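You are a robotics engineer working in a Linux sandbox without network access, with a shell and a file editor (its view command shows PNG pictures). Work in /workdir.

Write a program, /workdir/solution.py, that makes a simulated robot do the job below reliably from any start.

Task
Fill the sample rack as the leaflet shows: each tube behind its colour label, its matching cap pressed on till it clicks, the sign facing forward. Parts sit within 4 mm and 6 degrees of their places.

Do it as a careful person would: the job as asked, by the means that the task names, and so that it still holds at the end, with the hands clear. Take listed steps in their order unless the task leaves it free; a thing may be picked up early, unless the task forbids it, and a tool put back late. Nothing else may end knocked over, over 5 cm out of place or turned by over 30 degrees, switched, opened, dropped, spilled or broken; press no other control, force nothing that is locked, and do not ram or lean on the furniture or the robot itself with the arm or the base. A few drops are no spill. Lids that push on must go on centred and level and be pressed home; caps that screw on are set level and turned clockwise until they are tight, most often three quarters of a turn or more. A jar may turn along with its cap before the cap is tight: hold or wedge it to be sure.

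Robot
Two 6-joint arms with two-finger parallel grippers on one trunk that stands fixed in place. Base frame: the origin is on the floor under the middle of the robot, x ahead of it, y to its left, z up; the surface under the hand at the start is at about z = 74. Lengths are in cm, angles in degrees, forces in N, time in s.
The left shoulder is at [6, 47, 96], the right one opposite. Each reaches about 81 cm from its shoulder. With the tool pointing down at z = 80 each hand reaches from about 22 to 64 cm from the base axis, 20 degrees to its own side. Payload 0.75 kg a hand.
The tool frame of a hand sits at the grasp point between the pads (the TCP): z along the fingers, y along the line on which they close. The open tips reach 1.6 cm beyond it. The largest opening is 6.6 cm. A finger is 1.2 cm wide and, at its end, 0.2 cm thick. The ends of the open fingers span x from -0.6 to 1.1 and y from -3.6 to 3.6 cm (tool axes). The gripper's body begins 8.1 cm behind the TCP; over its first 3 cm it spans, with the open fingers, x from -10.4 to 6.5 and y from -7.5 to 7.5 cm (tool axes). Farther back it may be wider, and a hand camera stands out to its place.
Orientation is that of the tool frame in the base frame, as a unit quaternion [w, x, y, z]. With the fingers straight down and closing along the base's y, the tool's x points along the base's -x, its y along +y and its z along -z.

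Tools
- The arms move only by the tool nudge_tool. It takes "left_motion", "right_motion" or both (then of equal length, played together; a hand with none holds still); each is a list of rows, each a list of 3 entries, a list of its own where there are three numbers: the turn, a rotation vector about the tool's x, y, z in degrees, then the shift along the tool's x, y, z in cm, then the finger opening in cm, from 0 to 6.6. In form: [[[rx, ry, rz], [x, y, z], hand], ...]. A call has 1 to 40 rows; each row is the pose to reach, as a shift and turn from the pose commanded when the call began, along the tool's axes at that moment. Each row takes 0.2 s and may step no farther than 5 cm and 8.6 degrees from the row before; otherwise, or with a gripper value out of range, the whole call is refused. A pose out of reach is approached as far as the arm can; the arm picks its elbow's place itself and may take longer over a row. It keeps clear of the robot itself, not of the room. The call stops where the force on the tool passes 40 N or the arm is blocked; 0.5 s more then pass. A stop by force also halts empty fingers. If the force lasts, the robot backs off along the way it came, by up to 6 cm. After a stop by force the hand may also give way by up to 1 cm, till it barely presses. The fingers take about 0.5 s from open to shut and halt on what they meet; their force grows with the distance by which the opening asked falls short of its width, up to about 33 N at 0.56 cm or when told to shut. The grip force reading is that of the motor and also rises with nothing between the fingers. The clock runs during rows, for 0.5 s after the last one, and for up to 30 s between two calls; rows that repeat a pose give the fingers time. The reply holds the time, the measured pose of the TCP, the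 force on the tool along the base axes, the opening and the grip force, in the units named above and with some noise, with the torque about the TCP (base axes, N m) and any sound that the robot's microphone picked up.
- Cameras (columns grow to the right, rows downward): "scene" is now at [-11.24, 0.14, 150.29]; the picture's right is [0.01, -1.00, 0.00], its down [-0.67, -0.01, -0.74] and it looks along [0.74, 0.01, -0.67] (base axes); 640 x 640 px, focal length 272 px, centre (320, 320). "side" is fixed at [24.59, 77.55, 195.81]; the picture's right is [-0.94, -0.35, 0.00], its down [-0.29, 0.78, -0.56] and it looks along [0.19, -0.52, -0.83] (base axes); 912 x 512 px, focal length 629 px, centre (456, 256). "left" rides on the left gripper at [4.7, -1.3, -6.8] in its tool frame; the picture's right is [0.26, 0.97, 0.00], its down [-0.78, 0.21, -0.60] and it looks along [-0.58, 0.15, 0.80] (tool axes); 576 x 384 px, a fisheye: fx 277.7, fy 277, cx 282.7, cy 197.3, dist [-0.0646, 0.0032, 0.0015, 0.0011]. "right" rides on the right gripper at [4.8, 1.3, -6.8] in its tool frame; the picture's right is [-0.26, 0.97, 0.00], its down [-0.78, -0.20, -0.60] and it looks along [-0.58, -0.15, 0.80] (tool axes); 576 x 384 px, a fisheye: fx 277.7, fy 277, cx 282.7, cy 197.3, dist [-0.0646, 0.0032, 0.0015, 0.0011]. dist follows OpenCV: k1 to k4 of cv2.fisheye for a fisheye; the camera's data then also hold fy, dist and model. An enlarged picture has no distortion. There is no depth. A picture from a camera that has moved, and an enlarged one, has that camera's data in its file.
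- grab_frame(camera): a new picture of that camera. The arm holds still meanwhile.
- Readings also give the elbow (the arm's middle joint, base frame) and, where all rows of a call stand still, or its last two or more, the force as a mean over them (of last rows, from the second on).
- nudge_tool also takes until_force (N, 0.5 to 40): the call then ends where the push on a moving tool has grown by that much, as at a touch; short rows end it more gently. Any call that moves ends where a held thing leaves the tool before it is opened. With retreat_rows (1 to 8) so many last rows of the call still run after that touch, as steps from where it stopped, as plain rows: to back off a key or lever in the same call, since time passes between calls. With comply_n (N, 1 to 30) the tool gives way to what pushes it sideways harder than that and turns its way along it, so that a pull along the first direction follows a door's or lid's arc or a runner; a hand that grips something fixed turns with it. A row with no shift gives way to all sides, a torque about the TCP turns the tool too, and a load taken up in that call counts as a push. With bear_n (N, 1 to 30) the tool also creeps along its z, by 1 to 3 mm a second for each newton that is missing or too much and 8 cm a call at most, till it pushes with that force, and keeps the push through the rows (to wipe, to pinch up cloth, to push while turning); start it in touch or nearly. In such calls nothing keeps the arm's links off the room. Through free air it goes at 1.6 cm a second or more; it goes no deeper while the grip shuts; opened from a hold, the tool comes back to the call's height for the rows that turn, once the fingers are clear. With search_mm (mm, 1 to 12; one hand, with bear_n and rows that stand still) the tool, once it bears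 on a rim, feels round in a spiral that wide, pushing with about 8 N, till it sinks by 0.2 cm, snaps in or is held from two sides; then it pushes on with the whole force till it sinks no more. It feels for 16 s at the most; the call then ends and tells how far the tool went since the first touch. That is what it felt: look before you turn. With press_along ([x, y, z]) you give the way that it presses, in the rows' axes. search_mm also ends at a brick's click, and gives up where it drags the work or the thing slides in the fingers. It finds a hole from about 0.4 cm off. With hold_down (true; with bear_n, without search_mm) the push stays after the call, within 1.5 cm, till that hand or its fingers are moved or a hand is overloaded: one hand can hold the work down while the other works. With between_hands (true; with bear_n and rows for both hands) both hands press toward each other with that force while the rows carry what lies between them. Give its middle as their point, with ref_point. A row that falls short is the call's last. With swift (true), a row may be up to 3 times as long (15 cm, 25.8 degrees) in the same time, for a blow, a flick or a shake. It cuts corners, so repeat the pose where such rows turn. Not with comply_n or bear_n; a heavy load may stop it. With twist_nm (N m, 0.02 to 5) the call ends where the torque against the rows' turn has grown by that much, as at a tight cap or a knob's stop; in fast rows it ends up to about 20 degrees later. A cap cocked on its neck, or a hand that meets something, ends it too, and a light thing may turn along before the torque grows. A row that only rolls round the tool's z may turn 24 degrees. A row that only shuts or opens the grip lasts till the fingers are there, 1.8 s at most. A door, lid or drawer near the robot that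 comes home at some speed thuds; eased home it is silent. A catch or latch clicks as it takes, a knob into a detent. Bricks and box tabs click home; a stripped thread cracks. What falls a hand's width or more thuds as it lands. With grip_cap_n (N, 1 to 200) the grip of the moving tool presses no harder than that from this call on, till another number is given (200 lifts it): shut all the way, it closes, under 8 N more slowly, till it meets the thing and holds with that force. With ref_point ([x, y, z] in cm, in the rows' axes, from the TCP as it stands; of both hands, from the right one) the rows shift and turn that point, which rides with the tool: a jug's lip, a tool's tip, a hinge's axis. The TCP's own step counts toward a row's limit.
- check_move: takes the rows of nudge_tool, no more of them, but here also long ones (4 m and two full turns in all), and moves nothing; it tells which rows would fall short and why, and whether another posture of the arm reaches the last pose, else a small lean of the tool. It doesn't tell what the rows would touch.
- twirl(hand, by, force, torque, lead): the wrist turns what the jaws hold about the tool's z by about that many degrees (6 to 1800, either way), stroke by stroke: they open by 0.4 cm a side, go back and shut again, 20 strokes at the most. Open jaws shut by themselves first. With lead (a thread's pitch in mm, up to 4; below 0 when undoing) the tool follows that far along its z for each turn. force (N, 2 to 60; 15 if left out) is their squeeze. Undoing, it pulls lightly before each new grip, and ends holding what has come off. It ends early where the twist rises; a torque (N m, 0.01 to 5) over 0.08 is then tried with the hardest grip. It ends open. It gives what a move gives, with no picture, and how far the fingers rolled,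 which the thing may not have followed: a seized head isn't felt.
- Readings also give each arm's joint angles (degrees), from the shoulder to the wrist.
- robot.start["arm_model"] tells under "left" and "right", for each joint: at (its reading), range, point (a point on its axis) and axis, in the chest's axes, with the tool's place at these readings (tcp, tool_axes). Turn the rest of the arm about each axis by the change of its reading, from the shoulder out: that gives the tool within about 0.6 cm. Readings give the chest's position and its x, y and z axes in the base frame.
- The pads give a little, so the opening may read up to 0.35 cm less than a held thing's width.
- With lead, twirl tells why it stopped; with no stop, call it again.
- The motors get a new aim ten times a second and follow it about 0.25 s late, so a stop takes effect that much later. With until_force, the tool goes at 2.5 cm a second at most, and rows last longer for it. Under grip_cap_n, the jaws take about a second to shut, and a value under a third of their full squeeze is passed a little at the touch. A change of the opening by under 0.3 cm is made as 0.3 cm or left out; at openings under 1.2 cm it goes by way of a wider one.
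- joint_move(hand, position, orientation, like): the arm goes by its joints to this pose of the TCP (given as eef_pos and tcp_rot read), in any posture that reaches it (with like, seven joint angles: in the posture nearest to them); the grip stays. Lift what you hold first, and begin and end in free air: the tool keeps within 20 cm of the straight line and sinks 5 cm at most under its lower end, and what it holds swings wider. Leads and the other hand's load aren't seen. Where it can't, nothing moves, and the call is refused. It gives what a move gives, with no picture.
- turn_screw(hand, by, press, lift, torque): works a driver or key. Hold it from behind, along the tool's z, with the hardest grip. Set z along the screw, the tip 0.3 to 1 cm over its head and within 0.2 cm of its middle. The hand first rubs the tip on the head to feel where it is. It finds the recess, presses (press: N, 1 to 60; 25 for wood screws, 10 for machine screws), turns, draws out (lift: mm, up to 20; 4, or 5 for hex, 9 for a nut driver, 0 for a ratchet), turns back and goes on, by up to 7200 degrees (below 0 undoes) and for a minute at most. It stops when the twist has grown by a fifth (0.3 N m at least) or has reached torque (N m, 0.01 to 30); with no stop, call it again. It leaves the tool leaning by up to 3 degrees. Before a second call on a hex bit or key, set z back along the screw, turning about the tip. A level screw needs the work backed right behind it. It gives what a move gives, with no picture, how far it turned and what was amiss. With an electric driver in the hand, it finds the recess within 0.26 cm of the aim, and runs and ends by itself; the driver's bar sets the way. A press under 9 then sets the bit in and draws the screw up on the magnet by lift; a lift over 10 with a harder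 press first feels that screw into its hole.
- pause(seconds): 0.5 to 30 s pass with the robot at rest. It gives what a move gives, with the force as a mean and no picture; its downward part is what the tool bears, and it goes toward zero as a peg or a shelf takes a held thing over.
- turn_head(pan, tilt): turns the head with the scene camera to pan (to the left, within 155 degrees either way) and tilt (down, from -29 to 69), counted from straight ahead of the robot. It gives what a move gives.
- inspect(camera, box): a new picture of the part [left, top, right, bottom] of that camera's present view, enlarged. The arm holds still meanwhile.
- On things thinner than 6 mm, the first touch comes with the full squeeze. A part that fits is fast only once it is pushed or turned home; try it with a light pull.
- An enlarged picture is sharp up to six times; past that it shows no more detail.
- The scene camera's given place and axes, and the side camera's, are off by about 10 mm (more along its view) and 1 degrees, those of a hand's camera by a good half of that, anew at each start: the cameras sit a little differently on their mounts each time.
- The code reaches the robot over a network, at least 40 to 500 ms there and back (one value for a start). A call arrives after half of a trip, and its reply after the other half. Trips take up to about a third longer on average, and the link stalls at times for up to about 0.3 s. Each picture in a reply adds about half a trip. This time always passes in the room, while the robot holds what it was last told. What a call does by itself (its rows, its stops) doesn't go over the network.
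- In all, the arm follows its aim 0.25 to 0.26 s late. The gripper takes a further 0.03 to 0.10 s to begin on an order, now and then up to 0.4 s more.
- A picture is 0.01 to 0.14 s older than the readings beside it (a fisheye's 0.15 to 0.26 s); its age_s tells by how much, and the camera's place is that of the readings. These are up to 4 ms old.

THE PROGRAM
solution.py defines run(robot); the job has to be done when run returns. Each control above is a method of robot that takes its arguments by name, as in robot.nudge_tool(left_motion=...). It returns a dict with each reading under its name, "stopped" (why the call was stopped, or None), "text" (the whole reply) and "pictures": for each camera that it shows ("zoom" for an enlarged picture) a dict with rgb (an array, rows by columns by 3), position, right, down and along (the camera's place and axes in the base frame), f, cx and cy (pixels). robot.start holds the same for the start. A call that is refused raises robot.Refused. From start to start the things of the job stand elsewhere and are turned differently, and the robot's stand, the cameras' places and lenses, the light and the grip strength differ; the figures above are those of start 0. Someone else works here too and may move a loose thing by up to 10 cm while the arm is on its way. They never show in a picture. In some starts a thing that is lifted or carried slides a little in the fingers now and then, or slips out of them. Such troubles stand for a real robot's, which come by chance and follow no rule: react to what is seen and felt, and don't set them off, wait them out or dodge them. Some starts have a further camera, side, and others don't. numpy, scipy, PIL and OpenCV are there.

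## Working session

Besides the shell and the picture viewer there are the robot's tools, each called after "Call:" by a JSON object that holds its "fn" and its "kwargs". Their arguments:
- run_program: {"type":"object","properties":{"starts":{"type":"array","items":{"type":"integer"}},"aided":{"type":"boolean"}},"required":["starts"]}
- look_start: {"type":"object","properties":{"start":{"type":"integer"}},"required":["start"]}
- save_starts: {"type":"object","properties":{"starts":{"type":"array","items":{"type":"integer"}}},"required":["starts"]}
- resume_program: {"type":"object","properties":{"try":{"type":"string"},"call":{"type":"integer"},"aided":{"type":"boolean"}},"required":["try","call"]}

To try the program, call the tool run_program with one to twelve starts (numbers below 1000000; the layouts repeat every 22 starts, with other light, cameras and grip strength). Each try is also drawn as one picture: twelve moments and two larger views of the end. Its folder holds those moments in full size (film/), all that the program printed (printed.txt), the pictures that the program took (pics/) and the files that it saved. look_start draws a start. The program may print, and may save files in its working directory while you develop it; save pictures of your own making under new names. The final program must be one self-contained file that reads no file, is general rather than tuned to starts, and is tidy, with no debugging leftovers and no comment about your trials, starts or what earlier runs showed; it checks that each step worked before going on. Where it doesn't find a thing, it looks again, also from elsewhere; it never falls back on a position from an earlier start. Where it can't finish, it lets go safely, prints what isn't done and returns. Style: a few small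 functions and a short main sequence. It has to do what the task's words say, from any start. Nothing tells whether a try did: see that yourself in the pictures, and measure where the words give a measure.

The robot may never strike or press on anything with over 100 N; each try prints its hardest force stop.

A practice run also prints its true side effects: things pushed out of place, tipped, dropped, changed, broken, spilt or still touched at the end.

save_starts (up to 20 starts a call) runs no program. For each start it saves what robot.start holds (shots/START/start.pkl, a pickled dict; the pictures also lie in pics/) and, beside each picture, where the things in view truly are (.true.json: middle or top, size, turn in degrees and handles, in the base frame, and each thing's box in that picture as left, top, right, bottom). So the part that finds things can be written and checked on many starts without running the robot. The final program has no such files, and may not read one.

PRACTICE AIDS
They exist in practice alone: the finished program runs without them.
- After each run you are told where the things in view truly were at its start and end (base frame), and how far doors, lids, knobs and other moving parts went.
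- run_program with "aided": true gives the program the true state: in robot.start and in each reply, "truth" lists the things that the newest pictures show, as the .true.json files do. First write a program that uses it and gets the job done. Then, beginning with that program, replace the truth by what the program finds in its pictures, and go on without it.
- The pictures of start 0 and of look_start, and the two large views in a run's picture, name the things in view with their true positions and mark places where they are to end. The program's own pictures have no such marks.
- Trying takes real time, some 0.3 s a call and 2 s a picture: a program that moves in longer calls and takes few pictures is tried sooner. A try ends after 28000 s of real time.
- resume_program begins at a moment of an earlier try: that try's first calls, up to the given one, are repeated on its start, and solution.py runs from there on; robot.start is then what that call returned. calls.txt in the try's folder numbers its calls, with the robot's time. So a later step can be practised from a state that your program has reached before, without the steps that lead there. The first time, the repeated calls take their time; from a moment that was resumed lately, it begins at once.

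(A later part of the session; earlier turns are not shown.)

```bash
cd /workdir; cat src/d_view.py src/e_cameras.py src/f_find.py
```

```text
# ---------------------------------------------------------------- pictures

TABLE_GRID = np.array([(x, y, TABLE) for x in np.arange(24, 72, 1.5) for y in np.arange(-48, 49, 1.5)])
HUES = [(120, 25, 0.3), (-24, 14, 0.33), (19, 8, 0.6), (-92, 15, 0.32),
        (0, 1, 1), (0, 6.5, 0.5), (-134, 14, 0.42), (50, 10, 0.6)]
CONTRASTS = np.array([[0.2, -0.4, -1], [-0.5, -0.35, -0.15], [0, 0.4, 0.6]])


def ramp(values, low, high):
    return np.clip((values - low) / (high - low), 0, 1)


def picture_layers(rgb):
    """For a picture balanced on the table: each colour's share, three contrasts, and the bare table."""
    hue, saturation, value = cv2.split(cv2.cvtColor(rgb, cv2.COLOR_RGB2HSV))
    layers = [ramp(abs(wrap(hue - middle)), 1.4 * width, width) * ramp(saturation, 0, full)
              for middle, width, full in HUES]
    layers[COLOURS.index("orange")] *= ramp(hue - 8 * value, 20, 16)
    layers[COLOURS.index("black")] = ramp(value, 0.75, 0.2) * ramp(saturation, 0.26, 0.16)
    contrasts = np.float32(rgb @ CONTRASTS.T) / (blur(rgb.mean(2), 3)[..., None] + 0.06)
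    return layers + list(cv2.split(contrasts)) + [ramp(value, 0.55, 0.7) * ramp(saturation, 0.13, 0.08)]


def camera_pose(picture):
    axes = np.array([picture["right"], picture["down"], picture["along"]]).T
    return frame(Rotation.from_matrix(axes).as_matrix(), picture["position"])


def blur(image, sigma):
    return cv2.GaussianBlur(image, (0, 0), sigma)


def sample(image, pixels):
    flat = np.float32(pixels).reshape(-1, 2)
    padded = np.resize(flat, (len(flat) // 512 + 1, 512, 2))
    values = cv2.remap(image, padded, None, cv2.INTER_LINEAR, borderMode=cv2.BORDER_REPLICATE)
    return values.reshape(-1, *image.shape[2:])[:len(flat)].reshape(pixels.shape[:-1] + image.shape[2:])


class View:
    """An enlarged picture, its camera's true pose, and the hand that stands in it, if any."""

    def __init__(self, picture, pose, white=None, hand=None, opening=0):
        self.pose, self.hand, self.opening = pose, hand, opening
        self.focal, self.centre = picture["f"], np.array([picture["cx"], picture["cy"]]) - 0.5
        self.size = np.array(picture["rgb"].shape[1::-1])
        rgb = blur(np.float32(picture["rgb"]), 0.7)
        self.white = self.table_colour(rgb) if white is None else white
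        self.rgb = rgb / self.white
        self.layers = picture_layers(self.rgb)

    def table_colour(self, rgb):
        colours = sample(rgb, self.pixels(TABLE_GRID[self.sees(TABLE_GRID)]))
        ranked = colours[np.argsort(colours.min(1))]
        return np.median(ranked[int(0.5 * len(ranked)):int(0.85 * len(ranked))], 0)

    @property
    def eye(self):
        return self.pose[:3, 3]

    def pixels(self, points):
        local = apply(inverse(self.pose), points)
        return local[..., :2] / np.maximum(local[..., 2:], 1e-3) * self.focal + self.centre

    def sees(self, points, border=2):
        """Which points lie in the picture and not behind a finger."""
        pixels = self.pixels(points)
        seen = ((pixels > border) & (pixels < self.size - 1 - border)).all(-1)
        if self.hand is not None:
            eye = apply(inverse(self.hand), self.eye)
            ray = apply(inverse(self.hand), points) - eye
            for x, tip in ((1.3, 1.0), (0.9, 1.9), (-0.4, 1.8), (-0.9, -0.5)):
                share = (x - eye[0]) / np.minimum(ray[..., 0], -1e-6)
                y, z = eye[1] + share * ray[..., 1], eye[2] + share * ray[..., 2]
                seen &= (share > 1) | (z > tip) | (abs(y) < self.opening / 2 - 0.15)
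        return seen

    def trace(self, outline, pose, border):
        """The visible edges of an outline at a pose, with their pixels and inward normals."""
        edges = outline(apply(inverse(pose), self.eye))
        edges = edges[self.sees(apply(pose, edges[:, :3]), border)]
        pixels, ahead, inside = (self.pixels(apply(pose, edges[:, :3] + 0.01 * step))
                                 for step in (0, edges[:, 3:6], edges[:, 6:9]))
        normals = unit(ahead - pixels)[:, ::-1] * [-1, 1]
        return edges, pixels, normals * np.sign((normals * (inside - pixels)).sum(1))[:, None]

    def profiles(self, edges, pixels, normals, steps):
        """Each edge's layer along its normal."""
        spots = pixels[:, None] + steps[:, None] * normals[:, None]
        values = np.zeros(spots.shape[:2])
        for layer in set(edges[:, 9]):
            rows, image = edges[:, 9] == layer, self.layers[int(layer)]
            values[rows] = np.mean([sample(image, spots[rows] + aside * normals[rows, None, ::-1] * [-1, 1])
                                    for aside in (-1, 0, 1)], 0)
        return values

    def match(self, outline, pose, pivot, reach, grain):
        """For each edge point: how many grains off the picture's edge lies, how clear it is, how a twist moves it."""
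        edges, pixels, normals = self.trace(outline, pose, grain * (reach + 2))
        steps = np.arange(-reach - 1.5, reach + 1.6, 0.5)
        values = self.profiles(edges, pixels, grain * normals, steps)
        rise, steps = values[:, 4:] - values[:, :-4], steps[2:-2]
        best = np.argmax(np.minimum(rise, 0.6 + 0.2 * rise) * (1 - 0.3 * (steps / reach) ** 2), 1)
        best = best.clip(1, len(steps) - 2)
        before, peak, after = (rise[np.arange(len(rise)), best + i] for i in (-1, 0, 1))
        offsets = steps[best] + np.clip((before - after) / np.minimum(before - 2 * peak + after, -1e-6), -1, 1) / 4
        points = apply(inverse(pivot) @ pose, edges[:, :3])
        slopes = [((self.pixels(apply(pivot @ twist(1e-3 * way), points)) - pixels) * normals).sum(1) * 1e3
                  for way in np.eye(6)]
        return np.c_[offsets, np.clip(peak / 0.3 - 0.3, 0, 1), np.transpose(slopes) / grain]


def fit(views, outline, guess, spread, pivot=np.eye(4), reaches=(10, 6, 4, 3, 2, 2), grain=1):
    """Moves a pose till its outline lies on the pictures' edges; `spread` is how far it may twist about `pivot`.

    Gives the pose, the share of the outline that was found, and the twist's information matrix.
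    """
    prior, total = np.diag(1 / (np.array(spread, float) + 1e-4) ** 2), np.zeros(6)
    for reach in reaches:
        place = guess @ pivot @ twist(total)
        found = np.vstack([view.match(outline, place @ inverse(pivot), place, reach, grain) for view in views])
        offsets, clear, slopes, step = found[:, 0], found[:, 1], found[:, 2:], np.zeros(6)
        for width in np.maximum(reach / np.arange(2, 7), 0.5):
            weights = clear / (1 + ((offsets - slopes @ step) / width) ** 2) ** 2
            information = slopes.T @ (slopes * weights[:, None])
            step = np.linalg.solve(information + prior, slopes.T @ (weights * offsets) - prior @ total)
        total = untwist(twist(total) @ twist(step))
    support = np.sum((clear > 0.3) & (abs(offsets - slopes @ step) < reach / 2)) / max(len(found), 20)
    return guess @ pivot @ twist(total) @ inverse(pivot), support, information


def align(view, outline, guess, pivot, ranges, sigma):
    """Among a grid of twists about `pivot`, the best score of an outline on the picture's edges, and its pose."""
    edges, _, normals = view.trace(outline, guess, -20)
    twists = np.stack(np.meshgrid(*ranges), -1).reshape(-1, 6).astype(float)
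    rotations = Rotation.from_rotvec(twists[:, :3], degrees=True).as_matrix()
    points = apply(inverse(pivot), edges[:, :3]) @ rotations.transpose(0, 2, 1) + twists[:, None, 3:]
    pixels, scores = view.pixels(apply(guess @ pivot, points)), np.zeros(len(twists))
    for layer in set(edges[:, 9]):
        rows, image = edges[:, 9] == layer, blur(view.layers[int(layer)], sigma)
        inner, outer = (sample(image, pixels[:, rows] + way * normals[rows]) for way in (sigma, -sigma))
        scores += np.clip(inner - outer, -0.15, 0.4).sum(1)
    return scores.max(), guess @ pivot @ twist(twists[scores.argmax()]) @ inverse(pivot)


def span(limit, step):
    return step * np.arange(-round(limit / step), round(limit / step) + 1)


# ---------------------------------------------------------------- cameras and their calibration

WIDE, CLOSE, FINGERS = [90, 0, 490, 240], [150, 20, 430, 300], [90, 40, 490, 380]
HAND_BLOCKS = [[(-10.4, -7.5, -11), (6.5, 7.5, -8.1)], [(-4.5, -4.5, -24), (4.5, 4.5, -13)]]
OFFSET_SPREAD = np.array([1.5, 0.3, 0.3, 3, 2, 2.5])
SIGHTING_NOISE = np.array([0.1, 0.1, 0.1, 0.05, 0.05, 0.05])


class Hand(Arm):
    """An arm with its camera."""

    def __init__(self, robot, side):
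        super().__init__(robot, side)
        self.mount = self.nominal_mount = inverse(self.pose) @ camera_pose(robot.start["pictures"][side])
        self.white, self.sightings = None, []
        self.load, self.hold = None, None
        camera = self.mount[:3, 3] + np.outer([-1.7, 1.7], X + Y + Z)
        self.body = np.vstack([lattice(block, 2.2) for block in HAND_BLOCKS + [camera]])

    def points(self, opening):
        """The hand's bulk in the tool frame."""
        depths = np.arange(0, 9.1, 0.75)
        finger = np.array([(x, opening / 2 + y, 1.5 - s) for s in depths for y in (0, 0.2 + 0.44 * s)
                           for x in np.linspace(-0.08 - 0.36 * s, 0.89 + 0.21 * s, 3)])
        return np.vstack([self.body, finger, finger * [1, -1, 1]])

    def look(self, box=WIDE):
        picture = self.robot.inspect(camera=self.side, box=box)["pictures"]["zoom"]
        self.joints = self.solve(camera_pose(picture) @ inverse(self.nominal_mount))
        view = View(picture, self.pose @ self.mount, self.white, self.pose, self.width)
        self.white = view.white
        return view

    def find_mount(self):
        """Finds the camera's true place on the hand from the outline of the fingers."""
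        for y, tilt in ((33, -20), (22, -12), (42, -5)):
            self.travel(frame(leaning(0, tilt), [30, self.sign * y, 100]))
            view = self.look(FINGERS)
            view.hand, edges = None, finger_outline(self.width)
            ranges = [0, 0, 0, span(1, 0.1), span(1.2, 0.1), span(2.1, 0.15)]
            guess = align(view, lambda eye: edges, self.pose, np.eye(4), ranges, 2)[1]
            tool, support, _ = fit([view], lambda eye: edges, guess, np.ones(6))
            if support > 0.85:
                self.mount = inverse(tool) @ view.pose
                return
        raise Mishap(f"the {self.side} camera does not show the fingers clearly")

    def viewpoints(self, target, count):
        """Poses above the table that look at a target from postures as unlike as possible."""
        poses = []
        for x, y, z, aside in itertools.product((26, 34, 42, 50), (0, 12, 24, 36), (95, 104), (-25, 0, 25)):
            place = np.array([x, self.sign * y, z])
            sight = target - place
            pose = frame(leaning(bearing(sight), min(angle(sight, -Z) - 12, 42)) @ turn(Z, aside), place)
            if self.margin(pose) > 5 and 20 < norm(sight) < 42 and abs(self.solve(pose)[3:]).max() < 100:
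                poses.append(pose)
        joints, chosen = np.array([self.solve(pose) for pose in poses]), [0]
        while len(chosen) < count:
            chosen.append(norm((joints[:, None] - joints[chosen]) / joints.std(0)).min(1).argmax())
        return [poses[i] for i in sorted(chosen, key=lambda i: joints[i, 0])]

    def sight(self, rack, station):
        """Looks at the rack and notes its pose in the camera beside the joint readings."""
        view = self.look()
        ranges = [span(7, 0.7), span(7, 0.7), span(6, 1.5), 0, 0, 0]
        guess = align(view, rack_outline, rack, inverse(rack) @ view.pose, ranges, 1.5)[1]
        pose, support, information = fit([view], rack_outline, guess, [5, 5, 5, 3, 3, 3], reaches=(12, 8, 5, 3, 2, 2))
        if support > 0.7:
            scatter = np.linalg.cholesky(np.linalg.inv(information) + np.diag(SIGHTING_NOISE ** 2))
            self.sightings.append((station, self.joints, inverse(view.pose) @ pose, np.linalg.inv(scatter)))
        return view, self.joints


def calibrate(hands, stations):
    """Sets the joint offsets that make all sightings agree, and gives the rack's pose at each station."""
    def racks(x):
        return [rack @ twist(np.r_[0, 0, change, 0]) for rack, change in zip(stations, x[12:].reshape(-1, 3))]

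    def errors(x):
        poses, offsets = racks(x), x[:12].reshape(2, 6)
        return np.concatenate([(offsets / OFFSET_SPREAD).ravel(), x[12:] / 10] + [
            weight @ untwist(inverse(hand.forward(joints + offset) @ hand.mount @ seen) @ poses[station])
            for hand, offset in zip(hands, offsets) for station, joints, seen, weight in hand.sightings])

    best = least_squares(errors, np.zeros(12 + 3 * len(stations)), loss="soft_l1", ftol=1e-5).x
    hands[0].offset, hands[1].offset = best[:12].reshape(2, 6)
    return racks(best)


class Head:
    """The scene camera."""

    def __init__(self, robot):
        self.robot, self.correction, self.white = robot, np.eye(4), None
        robot.turn_head(pan=0, tilt=48)
        self.whole = robot.grab_frame(camera="scene")["pictures"]["scene"]

    def look(self, target, radius):
        local = apply(inverse(self.correction @ camera_pose(self.whole)), target)
        middle = local[:2] / local[2] * self.whole["f"] + [self.whole["cx"], self.whole["cy"]]
        half = radius / local[2] * self.whole["f"]
        box = np.clip(np.r_[middle - half, middle + half], 0, len(self.whole["rgb"])).astype(int).tolist()
        picture = self.robot.inspect(camera="scene", box=box)["pictures"]["zoom"]
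        view = View(picture, self.correction @ camera_pose(picture), self.white)
        self.white = view.white
        return view

    def adjust(self, view, seen, rack):
        """Corrects the camera's pose from a view that shows the rack near `seen`, while it truly stands at `rack`."""
        seen = fit([view], rack_outline, seen, [1, 1, 1, 1, 1, 1.5], inverse(seen) @ view.pose)[0]
        self.correction = rack @ inverse(seen) @ self.correction


# ---------------------------------------------------------------- finding things

ON_TABLE = [0, 0, 10, 3, 3, 0]


def search_table(view, outline, centre, extent, yaws):
    """The pose on the table, around a centre, at which an outline is best found, and the share found."""
    scale = view.focal / norm(view.eye - centre)
    ranges = [0, 0, 0, span(extent[0], 1.2), span(extent[1], 1.2), 0]
    found = [align(view, outline, frame(turn(Z, yaw), centre), frame(turn(Z, -yaw)), ranges, 0.6 * scale)
             for yaw in yaws]
    reaches = (int(1.5 * scale), int(scale), 5, 3, 2, 2)
    fits = [fit([view], outline, pose, [0.7, 0.7, 10, 3, 3, 0], reaches=reaches)[:2]
            for _, pose in sorted(found, key=lambda pair: -pair[0])[:3]]
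    pose, support = max(fits, key=lambda pair: pair[1])
    return frame(turn(Z, bearing(pose[:3, 0])), pose[:3, 3]), support


def probes(view, part, middles, axis):
    """Pixels inside and just outside a part's silhouette, were it at each of these places; -9 where unseen."""
    rays = unit(middles - view.eye)
    aside = unit(np.cross(axis, rays))
    upward, end = np.cross(rays, aside), part.radius * abs(rays @ axis)[:, None]
    inside = [(0.4 * i * part.radius, j, 0) for i in (-1, 1) for j in (-0.7, -0.35, 0, 0.35, 0.7)]
    outside = [(i * (part.radius + 0.7), j, 0) for i in (-1, 1) for j in (-0.5, 0, 0.5)] + [(0, -1, -0.7), (0, 1, 0.7)]
    points = np.array([middles + i * aside + j * part.height / 2 * axis + (j * end + beyond) * upward
                       for i, j, beyond in inside + outside])
    return np.where(view.sees(points)[..., None], view.pixels(points), -9)


def blot(view, image, points):
    """Blanks what some points span in a view."""
    if apply(inverse(view.pose), points)[:, 2].min() > 1:
        cv2.fillConvexPoly(image, cv2.convexHull(np.int32(view.pixels(points).clip(-5000, 5000))), 0)


def evidence(view, part, pixels, others):
    """How well the probes show the part's colour inside only; `others` are point sets that hide or mimic it."""
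    colour = cv2.morphologyEx(ramp(view.layers[part.layer], 0.25, 0.65), cv2.MORPH_CLOSE, np.ones((5, 5)))
    for points in others:
        blot(view, colour, points)
    seen, shown = pixels[..., 0] > 0, sample(colour, pixels)
    inside = ((shown[:10] - sample(view.layers[BARE] * (1 - colour), pixels[:10])) * seen[:10]).mean(0)
    return inside - 1.5 * (shown[10:] * seen[10:]).mean(0)
```

```bash
cd /workdir; cat src/g_bench.py src/h_plan.py
```

```text
# ---------------------------------------------------------------- the bench

SPOTS = np.array([(x, y, TABLE) for x in np.arange(20, 78, 0.7) for y in np.arange(-62, 62.1, 0.7)])
LOOKOUTS = [(36, 36), (36, 14), (52, 32), (28, 50), (44, 4)]


class Bench:
    """The robot, what it knows of the things on the table, and its ways of looking again."""

    def __init__(self, robot):
        self.hands, self.head = [Hand(robot, "left"), Hand(robot, "right")], Head(robot)
        self.rack = Thing("rack", RACK_BLOCKS)
        self.sign = Thing("sign", [[(-10, -0.25, 0), (10, 0.25, 9.5)]])
        self.foot = Thing("sign's foot", [[(-5, -2, -0.5), (5, 2, 1.5)]])
        self.tubes, self.caps = ([Part(colour, kind) for colour in COLOURS] for kind in SHAPES)
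        self.stations, self.views, self.keep_free = [], [], np.empty((0, 3))

    def things(self, *without):
        """The things whose place is known and that no hand holds."""
        absent = [*without, *(hand.load for hand in self.hands)]
        return [thing for thing in [self.rack, self.sign, self.foot, *self.tubes, *self.caps]
                if thing.pose is not None and thing not in absent]

    def loose(self, parts):
        return [part for part in parts if not part.done and all(part is not hand.load for hand in self.hands)]

    def set_rack(self, pose):
        for thing in self.things():
            if thing.done:
                thing.pose = pose @ inverse(self.rack.pose) @ thing.pose
        self.rack.pose = pose

    def rack_edges(self, eye):
        """The rack's outline without what the other things hide of it."""
        edges, local = rack_outline(eye), inverse(self.rack.pose)
        placed = [(thing.pose, thing) for thing in self.things(self.rack)]
        placed += [(hand.pose @ hand.hold, hand.load) for hand in self.hands if hand.load]
        corners = np.reshape([apply(local @ pose, thing.hull()) for pose, thing in placed], (-1, 8, 3))
        return edges[~crosses(np.stack([corners.min(1), corners.max(1)], 1), edges[:, :3], eye)]

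    def rack_from(self, view):
        """The rack's pose as a close view shows it, which makes up for the error of that camera's pose."""
        pose, support, _ = fit([view], self.rack_edges, self.rack.pose, [0.5, 0.5, 2, 1, 1, 0.3],
                               reaches=(16, 10, 6, 4, 3, 2))
        trace('rack', pose, support)
        if support < 0.4:
            raise Mishap("the rack is not where it was")
        return pose

    def raised(self, hand, pose):
        """A pose lifted till the hand and its load clear everything on the table."""
        points = hand.points(hand.opening)
        if hand.load:
            points = np.vstack([points, apply(hand.hold, hand.load.hull())])
        top = max([TABLE + 12] + [apply(thing.pose, thing.hull())[:, 2].max() for thing in self.things()])
        return hand.drawn_in(shift(max(top + 2.5 - apply(pose, points)[:, 2].min(), 0) * Z) @ pose)

    def rise(self, hand):
        above = self.raised(hand, hand.pose)
        if above[2, 3] > hand.pose[2, 3] + 0.5:
            heights = np.linspace(0, above[2, 3] - hand.pose[2, 3], 7)[1:]
            hand.follow([hand.solve(hand.drawn_in(shift(height * Z) @ hand.pose)) for height in heights])

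    def go_above(self, hand, pose):
        self.rise(hand)
        hand.travel(self.raised(hand, pose))

    def park(self, *hands):
        for hand in hands or self.hands:
            home = frame(leaning(0, 0), [28, 47 * hand.sign, 106])
            if norm(hand.pose[:3, 3] - home[:3, 3]) > 3:
                self.go_above(hand, home)

    def overviews(self):
        """Views of the table from the head, then from more and more places of the hands."""
        self.park()
        for y in (0, 32, -32):
            yield self.head.look(np.array([47, y, 77]), 34)
        for (x, y), hand in itertools.product(LOOKOUTS, self.hands):
            place = np.array([x, hand.sign * y, 102])
            self.go_above(hand, frame(leaning(bearing(place - hand.shoulder), 20), place))
            view = hand.look(FINGERS)
            self.park()
            yield view

    def find_rack(self, view):
        pose, support = (None, 0) if self.rack.pose is None else fit([view], self.rack_edges, self.rack.pose, ON_TABLE)[:2]
        if support < 0.5:
            pose, support = search_table(view, rack_outline, np.array([48, 0, TABLE]), (22, 24), range(0, 360, 8))
        if support > 0.45:
            self.set_rack(pose)
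        return support > 0.45

    def find_sign(self, view):
        pose, support = (None, 0) if self.sign.pose is None else fit([view], sign_outline, self.sign.pose, ON_TABLE)[:2]
        if support < 0.5:
            centre = np.array([60, 0, TABLE + 0.5])
            pose, support = search_table(view, sign_outline, centre, (24, 58), range(-170, -9, 8))
        if support > 0.5:
            self.sign.pose = self.foot.pose = pose
        return support > 0.5

    def find_parts(self, views):
        """Places every loose part where these views show it, or where it was if they can't tell."""
        for parts in filter(None, (self.loose(self.tubes), self.loose(self.caps))):
            pixels = [probes(view, parts[0], SPOTS + parts[0].height / 2 * Z, Z) for view in views]
            for part in parts:
                alike = [apply(thing.pose, thing.hull()) for thing in self.things(part)
                         if thing in (self.rack, self.foot, self.tubes[part.layer])]
                score = sum(evidence(view, part, spots, alike) for view, spots in zip(views, pixels))
                if part.pose is not None:
                    score += 0.5 * np.exp(-(norm(SPOTS - part.pose[:3, 3]) / 1.5) ** 2)
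                part.pose = shift(SPOTS[score.argmax()]) if score.max() > 0.4 else None
                part.score = score.max()

    def survey(self):
        """Looks till the rack, the sign and all loose parts are found."""
        self.views, rack, sign = [], False, self.sign.done or any(hand.load is self.sign for hand in self.hands)
        for view in self.overviews():
            self.views.append(view)
            rack = rack or self.find_rack(view)
            sign = sign or len(self.views) > 1 and self.find_sign(view)
            if rack and sign and len(self.views) > 2:
                self.find_parts(self.views[1:])
                if all(part.pose is not None for part in self.tubes + self.caps):
                    return
        missing = [part.name for part in self.tubes + self.caps if part.pose is None]
        raise Mishap("could not find the " + ("rack" if not rack else "sign" if not sign else ", ".join(missing)))

    def calibrate(self, count):
        """Sets the arms' joint offsets and the head camera's pose from views of the rack where it stands."""
        if not any(self.find_rack(view) for view in self.overviews()):
            raise Mishap("could not find the rack")
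        rack, station = self.rack.pose, len(self.stations)
        self.stations.append(rack)
        for hand in self.hands:
            for pose in hand.viewpoints(rack[:3, 3] + 5 * Z, count):
                self.go_above(hand, pose)
                hand.sight(rack, station)
            self.park()
        self.stations = calibrate(self.hands, self.stations)
        self.head.adjust(self.head.look(rack[:3, 3] + 5 * Z, 24), rack, self.stations[-1])
        self.set_rack(self.stations[-1])

    def read_labels(self):
        """Gives each tube and cap the hole behind the label of its colour."""
        swatches = apply(self.rack.pose, LABELS[:, None] + lattice([(-0.8, 0, 0.3), (0.8, 0, 0.7)], 0.4))
        shares = np.zeros((len(COLOURS), len(HOLES)))
        for view in self.overviews():
            shown = [(sample(layer, view.pixels(swatches)) * view.sees(swatches)).mean(1) for layer in view.layers]
            shares = np.maximum(shares, shown[:len(COLOURS)])
            colours, holes = linear_sum_assignment(-shares)
            if shares[colours, holes].min() > 0.4:
                for part in self.tubes + self.caps:
                    part.hole = HOLES[holes[part.layer]]
                return
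        raise Mishap("could not read the rack's labels")


# ---------------------------------------------------------------- choosing how to take things

GRIPS = {"tube": (7.5, (0.2, 0, 0.3)), "cap": (1.0, (0.3, 0, 1.1))}
OPEN, RELEASE, ROOM = 5.4, 4.4, 0.8
TILTS = {22: 0, 30: 0.3, 14: 0.4, 38: 0.8, 46: 1.5, 4: 1.5}


def strain(hand, poses, opening, things):
    """What speaks against working at these poses: near joint limits, a twisted wrist, little room."""
    margin = min(hand.margin(pose) for pose in poses)
    if margin < 4:
        return np.inf
    points = np.vstack([apply(pose, hand.points(opening)) for pose in poses])
    room = min([thing.distance(points).min() for thing in things] + [9])
    if room < ROOM or points[:, 2].min() < TABLE + 0.1:
        return np.inf
    twisted = norm(hand.solve(poses[0])[[3, 5]] / [60, 90])
    return twisted ** 2 + (max(28 - margin, 0) / 12) ** 2 + max(2.4 - room, 0) ** 2


def best_turn(hand, place, hold, opening, things):
    """The least strain with which a part that is held so can stand at a place, and the tool's pose for it."""
    poses = [place @ frame(turn(Z, spin)) @ inverse(hold) for spin in range(0, 360, 10)]
    strains = [strain(hand, [pose, shift(6 * Z) @ pose], opening, things) for pose in poses]
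    return min(strains), poses[np.argmin(strains)]


def hold_for(part, tilt):
    """A part's pose in the tool frame when the fingers take it at this tilt to its axis."""
    height, point = GRIPS[part.kind]
    return shift(point) @ inverse(frame(leaning(0, tilt), height * Z))


def choose_grasp(bench, part, places, things):
    """The hand, the tool's pose and the hold with which to take a part to that hand's place, or None."""
    best, choice = np.inf, None
    for (tilt, cost), (hand, place) in itertools.product(TILTS.items(), zip(bench.hands, places)):
        if cost < best:
            hold = hold_for(part, tilt)
            taking, grasp = best_turn(hand, part.pose, hold, OPEN, things)
            if cost + taking < best:
                total = cost + taking + best_turn(hand, place, hold, RELEASE, things)[0]
                if total < best:
                    best, choice = total, (hand, grasp, hold)
    return choice


def free_place(bench, hand, part):
    """A bare place on the hand's side of the table, far from everything else."""
    spots = SPOTS[(abs(SPOTS[:, 0] - 42) < 13) & (abs(hand.sign * SPOTS[:, 1] - 37) < 15)]
    spots = spots[norm((spots - hand.shoulder)[:, :2]) > 29]
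    room = np.min([thing.distance(spots + Z) for thing in bench.things(part)], 0)
    for point in bench.keep_free:
        room = np.minimum(room, norm((spots - point)[:, :2]) - 1)
    bare = np.max([sample(blur(view.layers[BARE], 8), view.pixels(spots)) * view.sees(spots) for view in bench.views], 0)
    return shift(spots[np.argmax(np.minimum(room, 12) + 10 * bare - 0.05 * norm(spots - [38, 30 * hand.sign, TABLE]))])
```

```bash
cd /workdir; cat src/i_parts.py src/j_rack.py
```

```text
# ---------------------------------------------------------------- tubes and caps

SEATS = {"tube": (0, HOLE_DEPTH), "cap": (6.9, 1.1)}


def locate(view, part):
    """Sets a part's place on the table from a close view."""
    guess = align(view, part.outline, part.pose, np.eye(4), [0, 0, 0, span(1.5, 0.25), span(1.5, 0.25), 0], 3)[1]
    pose, support, _ = fit([view], part.outline, guess, [0, 0, 0, 1, 1, 0], reaches=(6, 4, 3, 2, 2), grain=2)
    trace('locate', part, pose, support)
    part.pose = pose if support > 0.4 else None
    if part.pose is None:
        raise Mishap(f"the {part.name} is not where it was")


def check_hold(hand):
    """Measures anew how a part sits in the fingers, where it may have slid."""
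    part, view = hand.load, hand.look()
    if abs(hand.width - 2 * part.radius + 0.15) > 0.3:
        raise Mishap(f"the {part.name} is not in the fingers")
    pinch = shift(GRIPS[part.kind][0] * Z)
    guess = align(view, part.outline, hand.pose @ hand.hold, pinch, [0, 0, 0, 0, 0, span(1, 0.1) - 0.6], 3)[1]
    pose, support, _ = fit([view], part.outline, guess, [0, 2.5, 0, 0.15, 0, 0.3], pinch, (5, 4, 3, 2, 2, 2), 2)
    trace('hold', hand, pose, support)
    if support > 0.4:
        hand.hold = inverse(hand.pose) @ pose
    return view


def pick(bench, hand, part, grasp, hold):
    aside = shift(-part.pose[:3, 3]) @ grasp
    hand.opening = OPEN
    bench.go_above(hand, grasp)
    view, expected = hand.look(), part.pose
    bench.find_parts([view])
    if part.pose is None or norm(part.pose[:3, 3] - expected[:3, 3]) > 2.5:
        raise Mishap(f"the {part.name} has been moved")
    locate(view, part)
    hand.move(shift(part.pose[:3, 3] + 3.5 * Z) @ aside, 1.5)
    locate(hand.look(), part)
    hand.move(shift(part.pose[:3, 3]) @ aside, 0.5)
    hand.settle(shift(part.pose[:3, 3]) @ aside)
    hand.grip(0)
    hand.load, hand.hold = part, hold
    check_hold(hand)
    bench.rise(hand)


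def release(bench, hand):
    hand.relax()
    hand.load.pose = shift((hand.pose @ hand.hold)[:3, 3])
    hand.grip(RELEASE)
    hand.load = None
    bench.rise(hand)


def carry(bench, hand, place, height, things):
    """Brings the held part to a height above a place; gives its pose at that place and a view from above."""
    cost, pose = best_turn(hand, place, hand.hold, RELEASE, things)
    if cost == np.inf:
        raise Mishap(f"there is no room to set the {hand.load.name} down")
    bench.go_above(hand, pose)
    hand.move(shift(height * Z) @ pose)
    return pose @ hand.hold, check_hold(hand)


def set_down(bench, hand):
    part = hand.load
    place, _ = carry(bench, hand, free_place(bench, hand, part), 4, bench.things())
    pose = place @ inverse(hand.hold)
    hand.move(shift(0.6 * Z) @ pose, 1)
    hand.settle(shift(0.6 * Z) @ pose, hand.hold[:3, 3], within=0.25)
    hand.move(shift(-0.25 * Z) @ pose, 0.25, free=False)
    release(bench, hand)
    part.pose[2, 3] = TABLE


def take(bench, part, places=None, depth=0):
    """Picks a part up so that it can be set at one of two places, one for each hand; first makes room for that."""
    things = bench.things(part, bench.tubes[part.layer] if bench.tubes[part.layer].done else None)
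    choice = choose_grasp(bench, part, places or [free_place(bench, hand, part) for hand in bench.hands], things)
    if choice:
        bench.park(*[hand for hand in bench.hands if hand is not choice[0]])
        pick(bench, choice[0], part, *choice[1:])
        return choice[0]
    others = bench.loose([other for other in bench.tubes + bench.caps if other is not part])
    if depth > 3 or not (places or others):
        raise Mishap(f"the {part.name} is out of reach")
    blocker = part if places else min(others, key=lambda other: other.distance(apply(part.pose, part.hull(2))).min() - other.height)
    set_down(bench, take(bench, blocker, None, depth + 1))
    return take(bench, part, places, depth + 1)


def thread_in(hand, keys, point):
    """Leads a point of the held thing, slowly and in touch, through some poses."""
    tool = shift(-point) @ inverse(hand.hold)
    hand.move(shift(1.5 * Z) @ keys[0] @ tool)
    hand.move(keys[0] @ tool, 1)
    hand.settle(keys[0] @ tool, apply(hand.hold, point))
    trace('hover', hand, keys[-1])
    path = []
    for start, end in zip(keys, keys[1:]):
        change = untwist(inverse(start) @ end)
        count = int(max(norm(change[:3]) / 2, norm(change[3:]) / 0.25)) + 1
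        path += [hand.solve(between(start, end, (i + 1) / count) @ tool) for i in range(count)]
    hand.follow(path, free=False)
    trace('in', hand, keys[-1])


def tilt_in(hand, rim, things):
    """Hooks the held tube's edge into, or the cap's over, a rim and rights it; gives what it lacks of its depth."""
    def keys(lean):
        side = np.sign(lean) * (1 if hand.load.kind == "tube" else -1)
        return [rim @ frame(turn(X, share * lean), [0, side * y, z]) for share, y, z in steps]

    def cost(lean):
        poses = [key @ inverse(hand.hold) for key in keys(lean)[:3]]
        return min(strain(hand, poses, hand.width, things), 50) - abs(lean) - 0.01 * hand.margin(poses[0])

    depth = SEATS[hand.load.kind][1]
    steps = [(1, 0.45, 0.9), (1, 0.45, -0.4), (1, -0.5, -0.5), (0, -0.5, -0.7), (0, 0, -depth)]
    thread_in(hand, keys(min((12, -12, 7, -7), key=cost)), 0 * Z)
    return (hand.pose @ hand.hold)[2, 3] - rim[2, 3] + depth


def press_home(hand, rim):
    """Presses the held cap straight down, harder and harder, till it snaps."""
    x, y, _ = (hand.pose @ hand.hold)[:3, 3]
    for _ in range(8):
        if hand.snapped or hand.reply["stopped"]:
            break
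        hand.push(frame(rim[:3, :3], [x, y, (hand.pose @ hand.hold)[2, 3] - 0.45]) @ inverse(hand.hold))
        trace('press', hand, shift(-1.1 * Z) @ rim)
    return hand.snapped


def check_seated(bench, part):
    """Looks whether a part that was let go stands in its place in the rack."""
    part.pose, part.done = shift(seat_of(part, bench.rack.pose)), True
    for view in itertools.islice(bench.overviews(), 7):
        pose, support, _ = fit([view], part.outline, part.pose, [0, 0, 0, 0.3, 0.3, 0.3], reaches=(5, 3, 2, 2), grain=2)
        trace('seated', part, pose, support)
        if support > 0.3 and norm((pose - part.pose)[:3, 3]) < 0.7:
            return
    part.pose, part.done = None, False
    raise Mishap(f"the {part.name} is not in its place")


def seat_of(part, rack):
    height, depth = SEATS[part.kind]
    return apply(rack, part.hole + (height - depth) * Z)


def place_part(bench, part):
    """Sets a tube into its hole or presses a cap onto its tube."""
    place, depth = shift(seat_of(part, bench.rack.pose)), SEATS[part.kind][1]
    hand = take(bench, part, [place] * 2)
    things, hand.snapped = bench.things(bench.tubes[part.layer]), False
    for aside in (0, 0, -0.2, 0.2):
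        pose, view = carry(bench, hand, place, 7, things)
        rim = frame(pose[:3, :3], seat_of(part, bench.rack_from(view))) @ shift([aside, 0, depth])
        lack = tilt_in(hand, rim, things)
        if hand.snapped or lack < 0.65 and (part.kind == "tube" or press_home(hand, rim)):
            release(bench, hand)
            return check_seated(bench, part)
    raise Mishap(f"the {part.name} does not go home")


# ---------------------------------------------------------------- bringing the rack within reach of both arms

RACK_GOAL = frame(turn(Z, -90), [35.5, -1.5, TABLE])
FRICTION_CENTRE, GYRATION = 1.5j, 15.0
PIN = np.array([0.4, 0, -0.05])
FENCE = np.array([(x, y, TABLE) for x in (19, 70, 74, 78) for y in span(40, 4)])


def flat(points):
    """Points of the table's plane as complex numbers."""
    return points[..., 0] + 1j * points[..., 1]


def dragged(centre, heading, hole, way, length):
    """The rack's centre and heading after a finger in one of its holes has gone a length along a way."""
    lever = heading * (hole - FRICTION_CENTRE)
    before = np.angle(lever / way)
    after = 2 * np.arctan(np.tan(before / 2) * np.exp(-abs(lever) * length / (GYRATION ** 2 + abs(lever) ** 2)))
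    turned = heading * np.exp(1j * (after - before))
    return centre + heading * hole + way * length - turned * hole, turned


def gaps(centre, heading, points):
    local = (flat(points) - centre[..., None]) / heading[..., None]
    return np.maximum(abs(local.real) - 15, abs(local.imag) - 7.3)


def astray(centre, heading):
    return abs(centre - flat(RACK_GOAL[:3, 3])) + 20 * abs(np.angle(heading / flat(RACK_GOAL[:3, 0])))


def rack_at(centre, heading):
    return frame(turn(Z, np.angle(heading, deg=True)), [centre.real, centre.imag, TABLE])


def pins_for(bench, hole):
    """The tool's poses, in the rack's frame, with shut fingers in a hole and the rest of the hand clear."""
    pins, points = [], bench.hands[0].points(0)
    filled = [bench.rack] + [part for part in bench.tubes + bench.caps if part.done]
    for tilt, spin in itertools.product((0, 8, 16, 24), range(0, 360, 15)):
        pin = frame(leaning(spin, tilt), hole) @ shift(-PIN)
        bulk = apply(bench.rack.pose @ pin, points[points[:, 2] < -1.6])
        pins += [pin] * int(min(thing.distance(bulk).min() for thing in filled) > 0.6)
    return np.array(pins).reshape(-1, 4, 4)


def plan_strokes(bench, pins):
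    """A beam search for few strokes that take the rack to its goal: each is a hand, a hole and the rack's poses."""
    compass, lengths = np.exp(1j * np.radians(range(0, 360, 15))), np.r_[0:4, 4:21:2]
    leans = np.array([(flat(-HAND * choice[:, :3, 2])[:, None] / compass).real.max(0, initial=-99) for choice in pins])
    holes, shoulders = flat(HOLES)[:, None, None], flat(np.array([hand.shoulder for hand in bench.hands]))
    fence = np.vstack([FENCE, apply(bench.sign.pose, bench.sign.hull(2.5))[::2], apply(bench.foot.pose, bench.foot.hull())])
    parts = np.array([part.pose[:3, 3] for part in bench.tubes + bench.caps if not part.done]).reshape(-1, 3)
    centres, headings = flat(bench.rack.pose[None, :3, 3]), flat(bench.rack.pose[None, :3, 0])
    least = np.minimum(gaps(centres, headings, fence)[0] - 0.7, 3)
    plans, costs, moved = [[]], np.zeros(1), gaps(flat(RACK_GOAL[None, :3, 3]), flat(RACK_GOAL[None, :3, 0]), parts) < 6
    for count in range(1, 8):
        centre, heading = dragged(centres[:, None, None, None], headings[:, None, None, None], holes, compass[:, None], lengths)
        toward = (shoulders[:, None, None, None, None] - centre) / heading - holes
        reach = abs(toward) - leans[np.arange(8)[:, None, None], np.int32(np.round(np.angle(toward, deg=True) / 15))]
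        allowed = np.logical_and.accumulate((reach < 58) & (gaps(centre, heading, fence) > least).all(-1), -1)
        swept = np.logical_or.accumulate(gaps(centre, heading, parts) < 5, 3) | moved[:, None, None, None]
        cost = costs[:, None, None, None] + 0.05 * lengths + 0.5 * np.maximum.accumulate(reach - 54, -1).clip(0)
        rank = np.where(allowed & (lengths > 0), cost + 1.5 * swept.sum(-1) + astray(centre, heading), np.inf)
        order = np.unravel_index(np.argsort(rank, None)[:min(np.isfinite(rank).sum(), 4000)], rank.shape)
        cells = np.round(centre[order[1:]] / 3) + 100 * np.round(np.angle(heading[order[1:]]) * 6)
        best = tuple(index[np.sort(np.unique(cells, return_index=True)[1])[:24]] for index in order)
        plans = [plans[b] + [(h, k, list(map(rack_at, centre[b, k, w, :n + 1], heading[b, k, w, :n + 1])))]
                 for h, b, k, w, n in zip(*best)]
        centres, headings, costs, moved = centre[best[1:]], heading[best[1:]], cost[best], swept[best[1:]]
        if not plans or astray(centres, headings).min() < 1.5:
            break
    return plans and plans[np.argmax(astray(centres, headings) < 1.5)]


def choose_stroke(bench):
    """The hand, the tool's pose in the rack's frame and the rack's poses for the next stroke."""
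    pins = [pins_for(bench, hole) for hole in HOLES]
    while strokes := plan_strokes(bench, pins):
        index, hole, poses = strokes[0]
        hand, covered = bench.hands[index], lattice([(-15, -7.3, 0), (15, 7.3, 0)], 5)
        bench.keep_free = np.vstack([apply(pose, covered) for *_, way in strokes for pose in way[::2]])
        for end in range(len(poses), 1, -1):
            costs = [strain(hand, [poses[0] @ pin, poses[end - 1] @ pin], 0, [bench.sign]) + (angle(pin[:3, 2], -Z) / 20) ** 2
                     for pin in pins[hole]]
            if min(costs) < np.inf:
                return hand, pins[hole][np.argmin(costs)], poses[:end]
        pins[hole] = pins[hole][:0]
    raise Mishap("the rack cannot be drawn within reach")


def drag(bench, hand, pin, poses):
    """Sets the shut fingers into a hole and draws the rack through some poses."""
    bench.park(*[other for other in bench.hands if other is not hand])
    hand.opening = 0
    bench.go_above(hand, poses[0] @ pin)
    hand.move(shift(5 * Z) @ poses[0] @ pin)
    rack = bench.rack_from(hand.look())
    path = [shift(apply(rack @ pin, PIN) - apply(poses[0] @ pin, PIN)) @ pose @ pin for pose in poses]
    hand.move(shift(2.2 * Z) @ path[0], 1)
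    hand.settle(shift(2.2 * Z) @ path[0], within=0.2)
    hand.move(path[0], 0.5, free=False)
    lack = hand.pose[2, 3] - path[0][2, 3]
    trace('pin', hand, path[0])
    if lack > 0.8:
        raise Mishap("the fingers missed the rack's hole")
    for pose in path[1:] + path[-1:]:
        if hand.push(shift(max(lack, 0) * Z) @ pose)["stopped"]:
            break
        trace('pin', hand, pose)
    hand.relax()
    bench.set_rack(poses[-1])
    bench.rise(hand)


def stroke(bench):
    """Sets aside a part that is in the rack's way, or else draws the rack one stroke toward its goal."""
    hand, pin, poses = choose_stroke(bench)
    sweep = np.vstack([apply(pose, bench.rack.hull(2)) for pose in poses])
    bulk = np.vstack([apply(pose @ pin, hand.points(0)) for pose in poses])
    for part in bench.loose(bench.tubes + bench.caps):
        room = part.distance(sweep).min()
        if room < min(3.5, bench.rack.distance(apply(part.pose, part.hull())).min() - 0.5) or part.distance(bulk).min() < 2:
            return set_down(bench, take(bench, part))
    drag(bench, hand, pin, poses)


def rack_in_place(bench):
    return astray(flat(bench.rack.pose[:3, 3]), flat(bench.rack.pose[:3, 0])) < 3
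```

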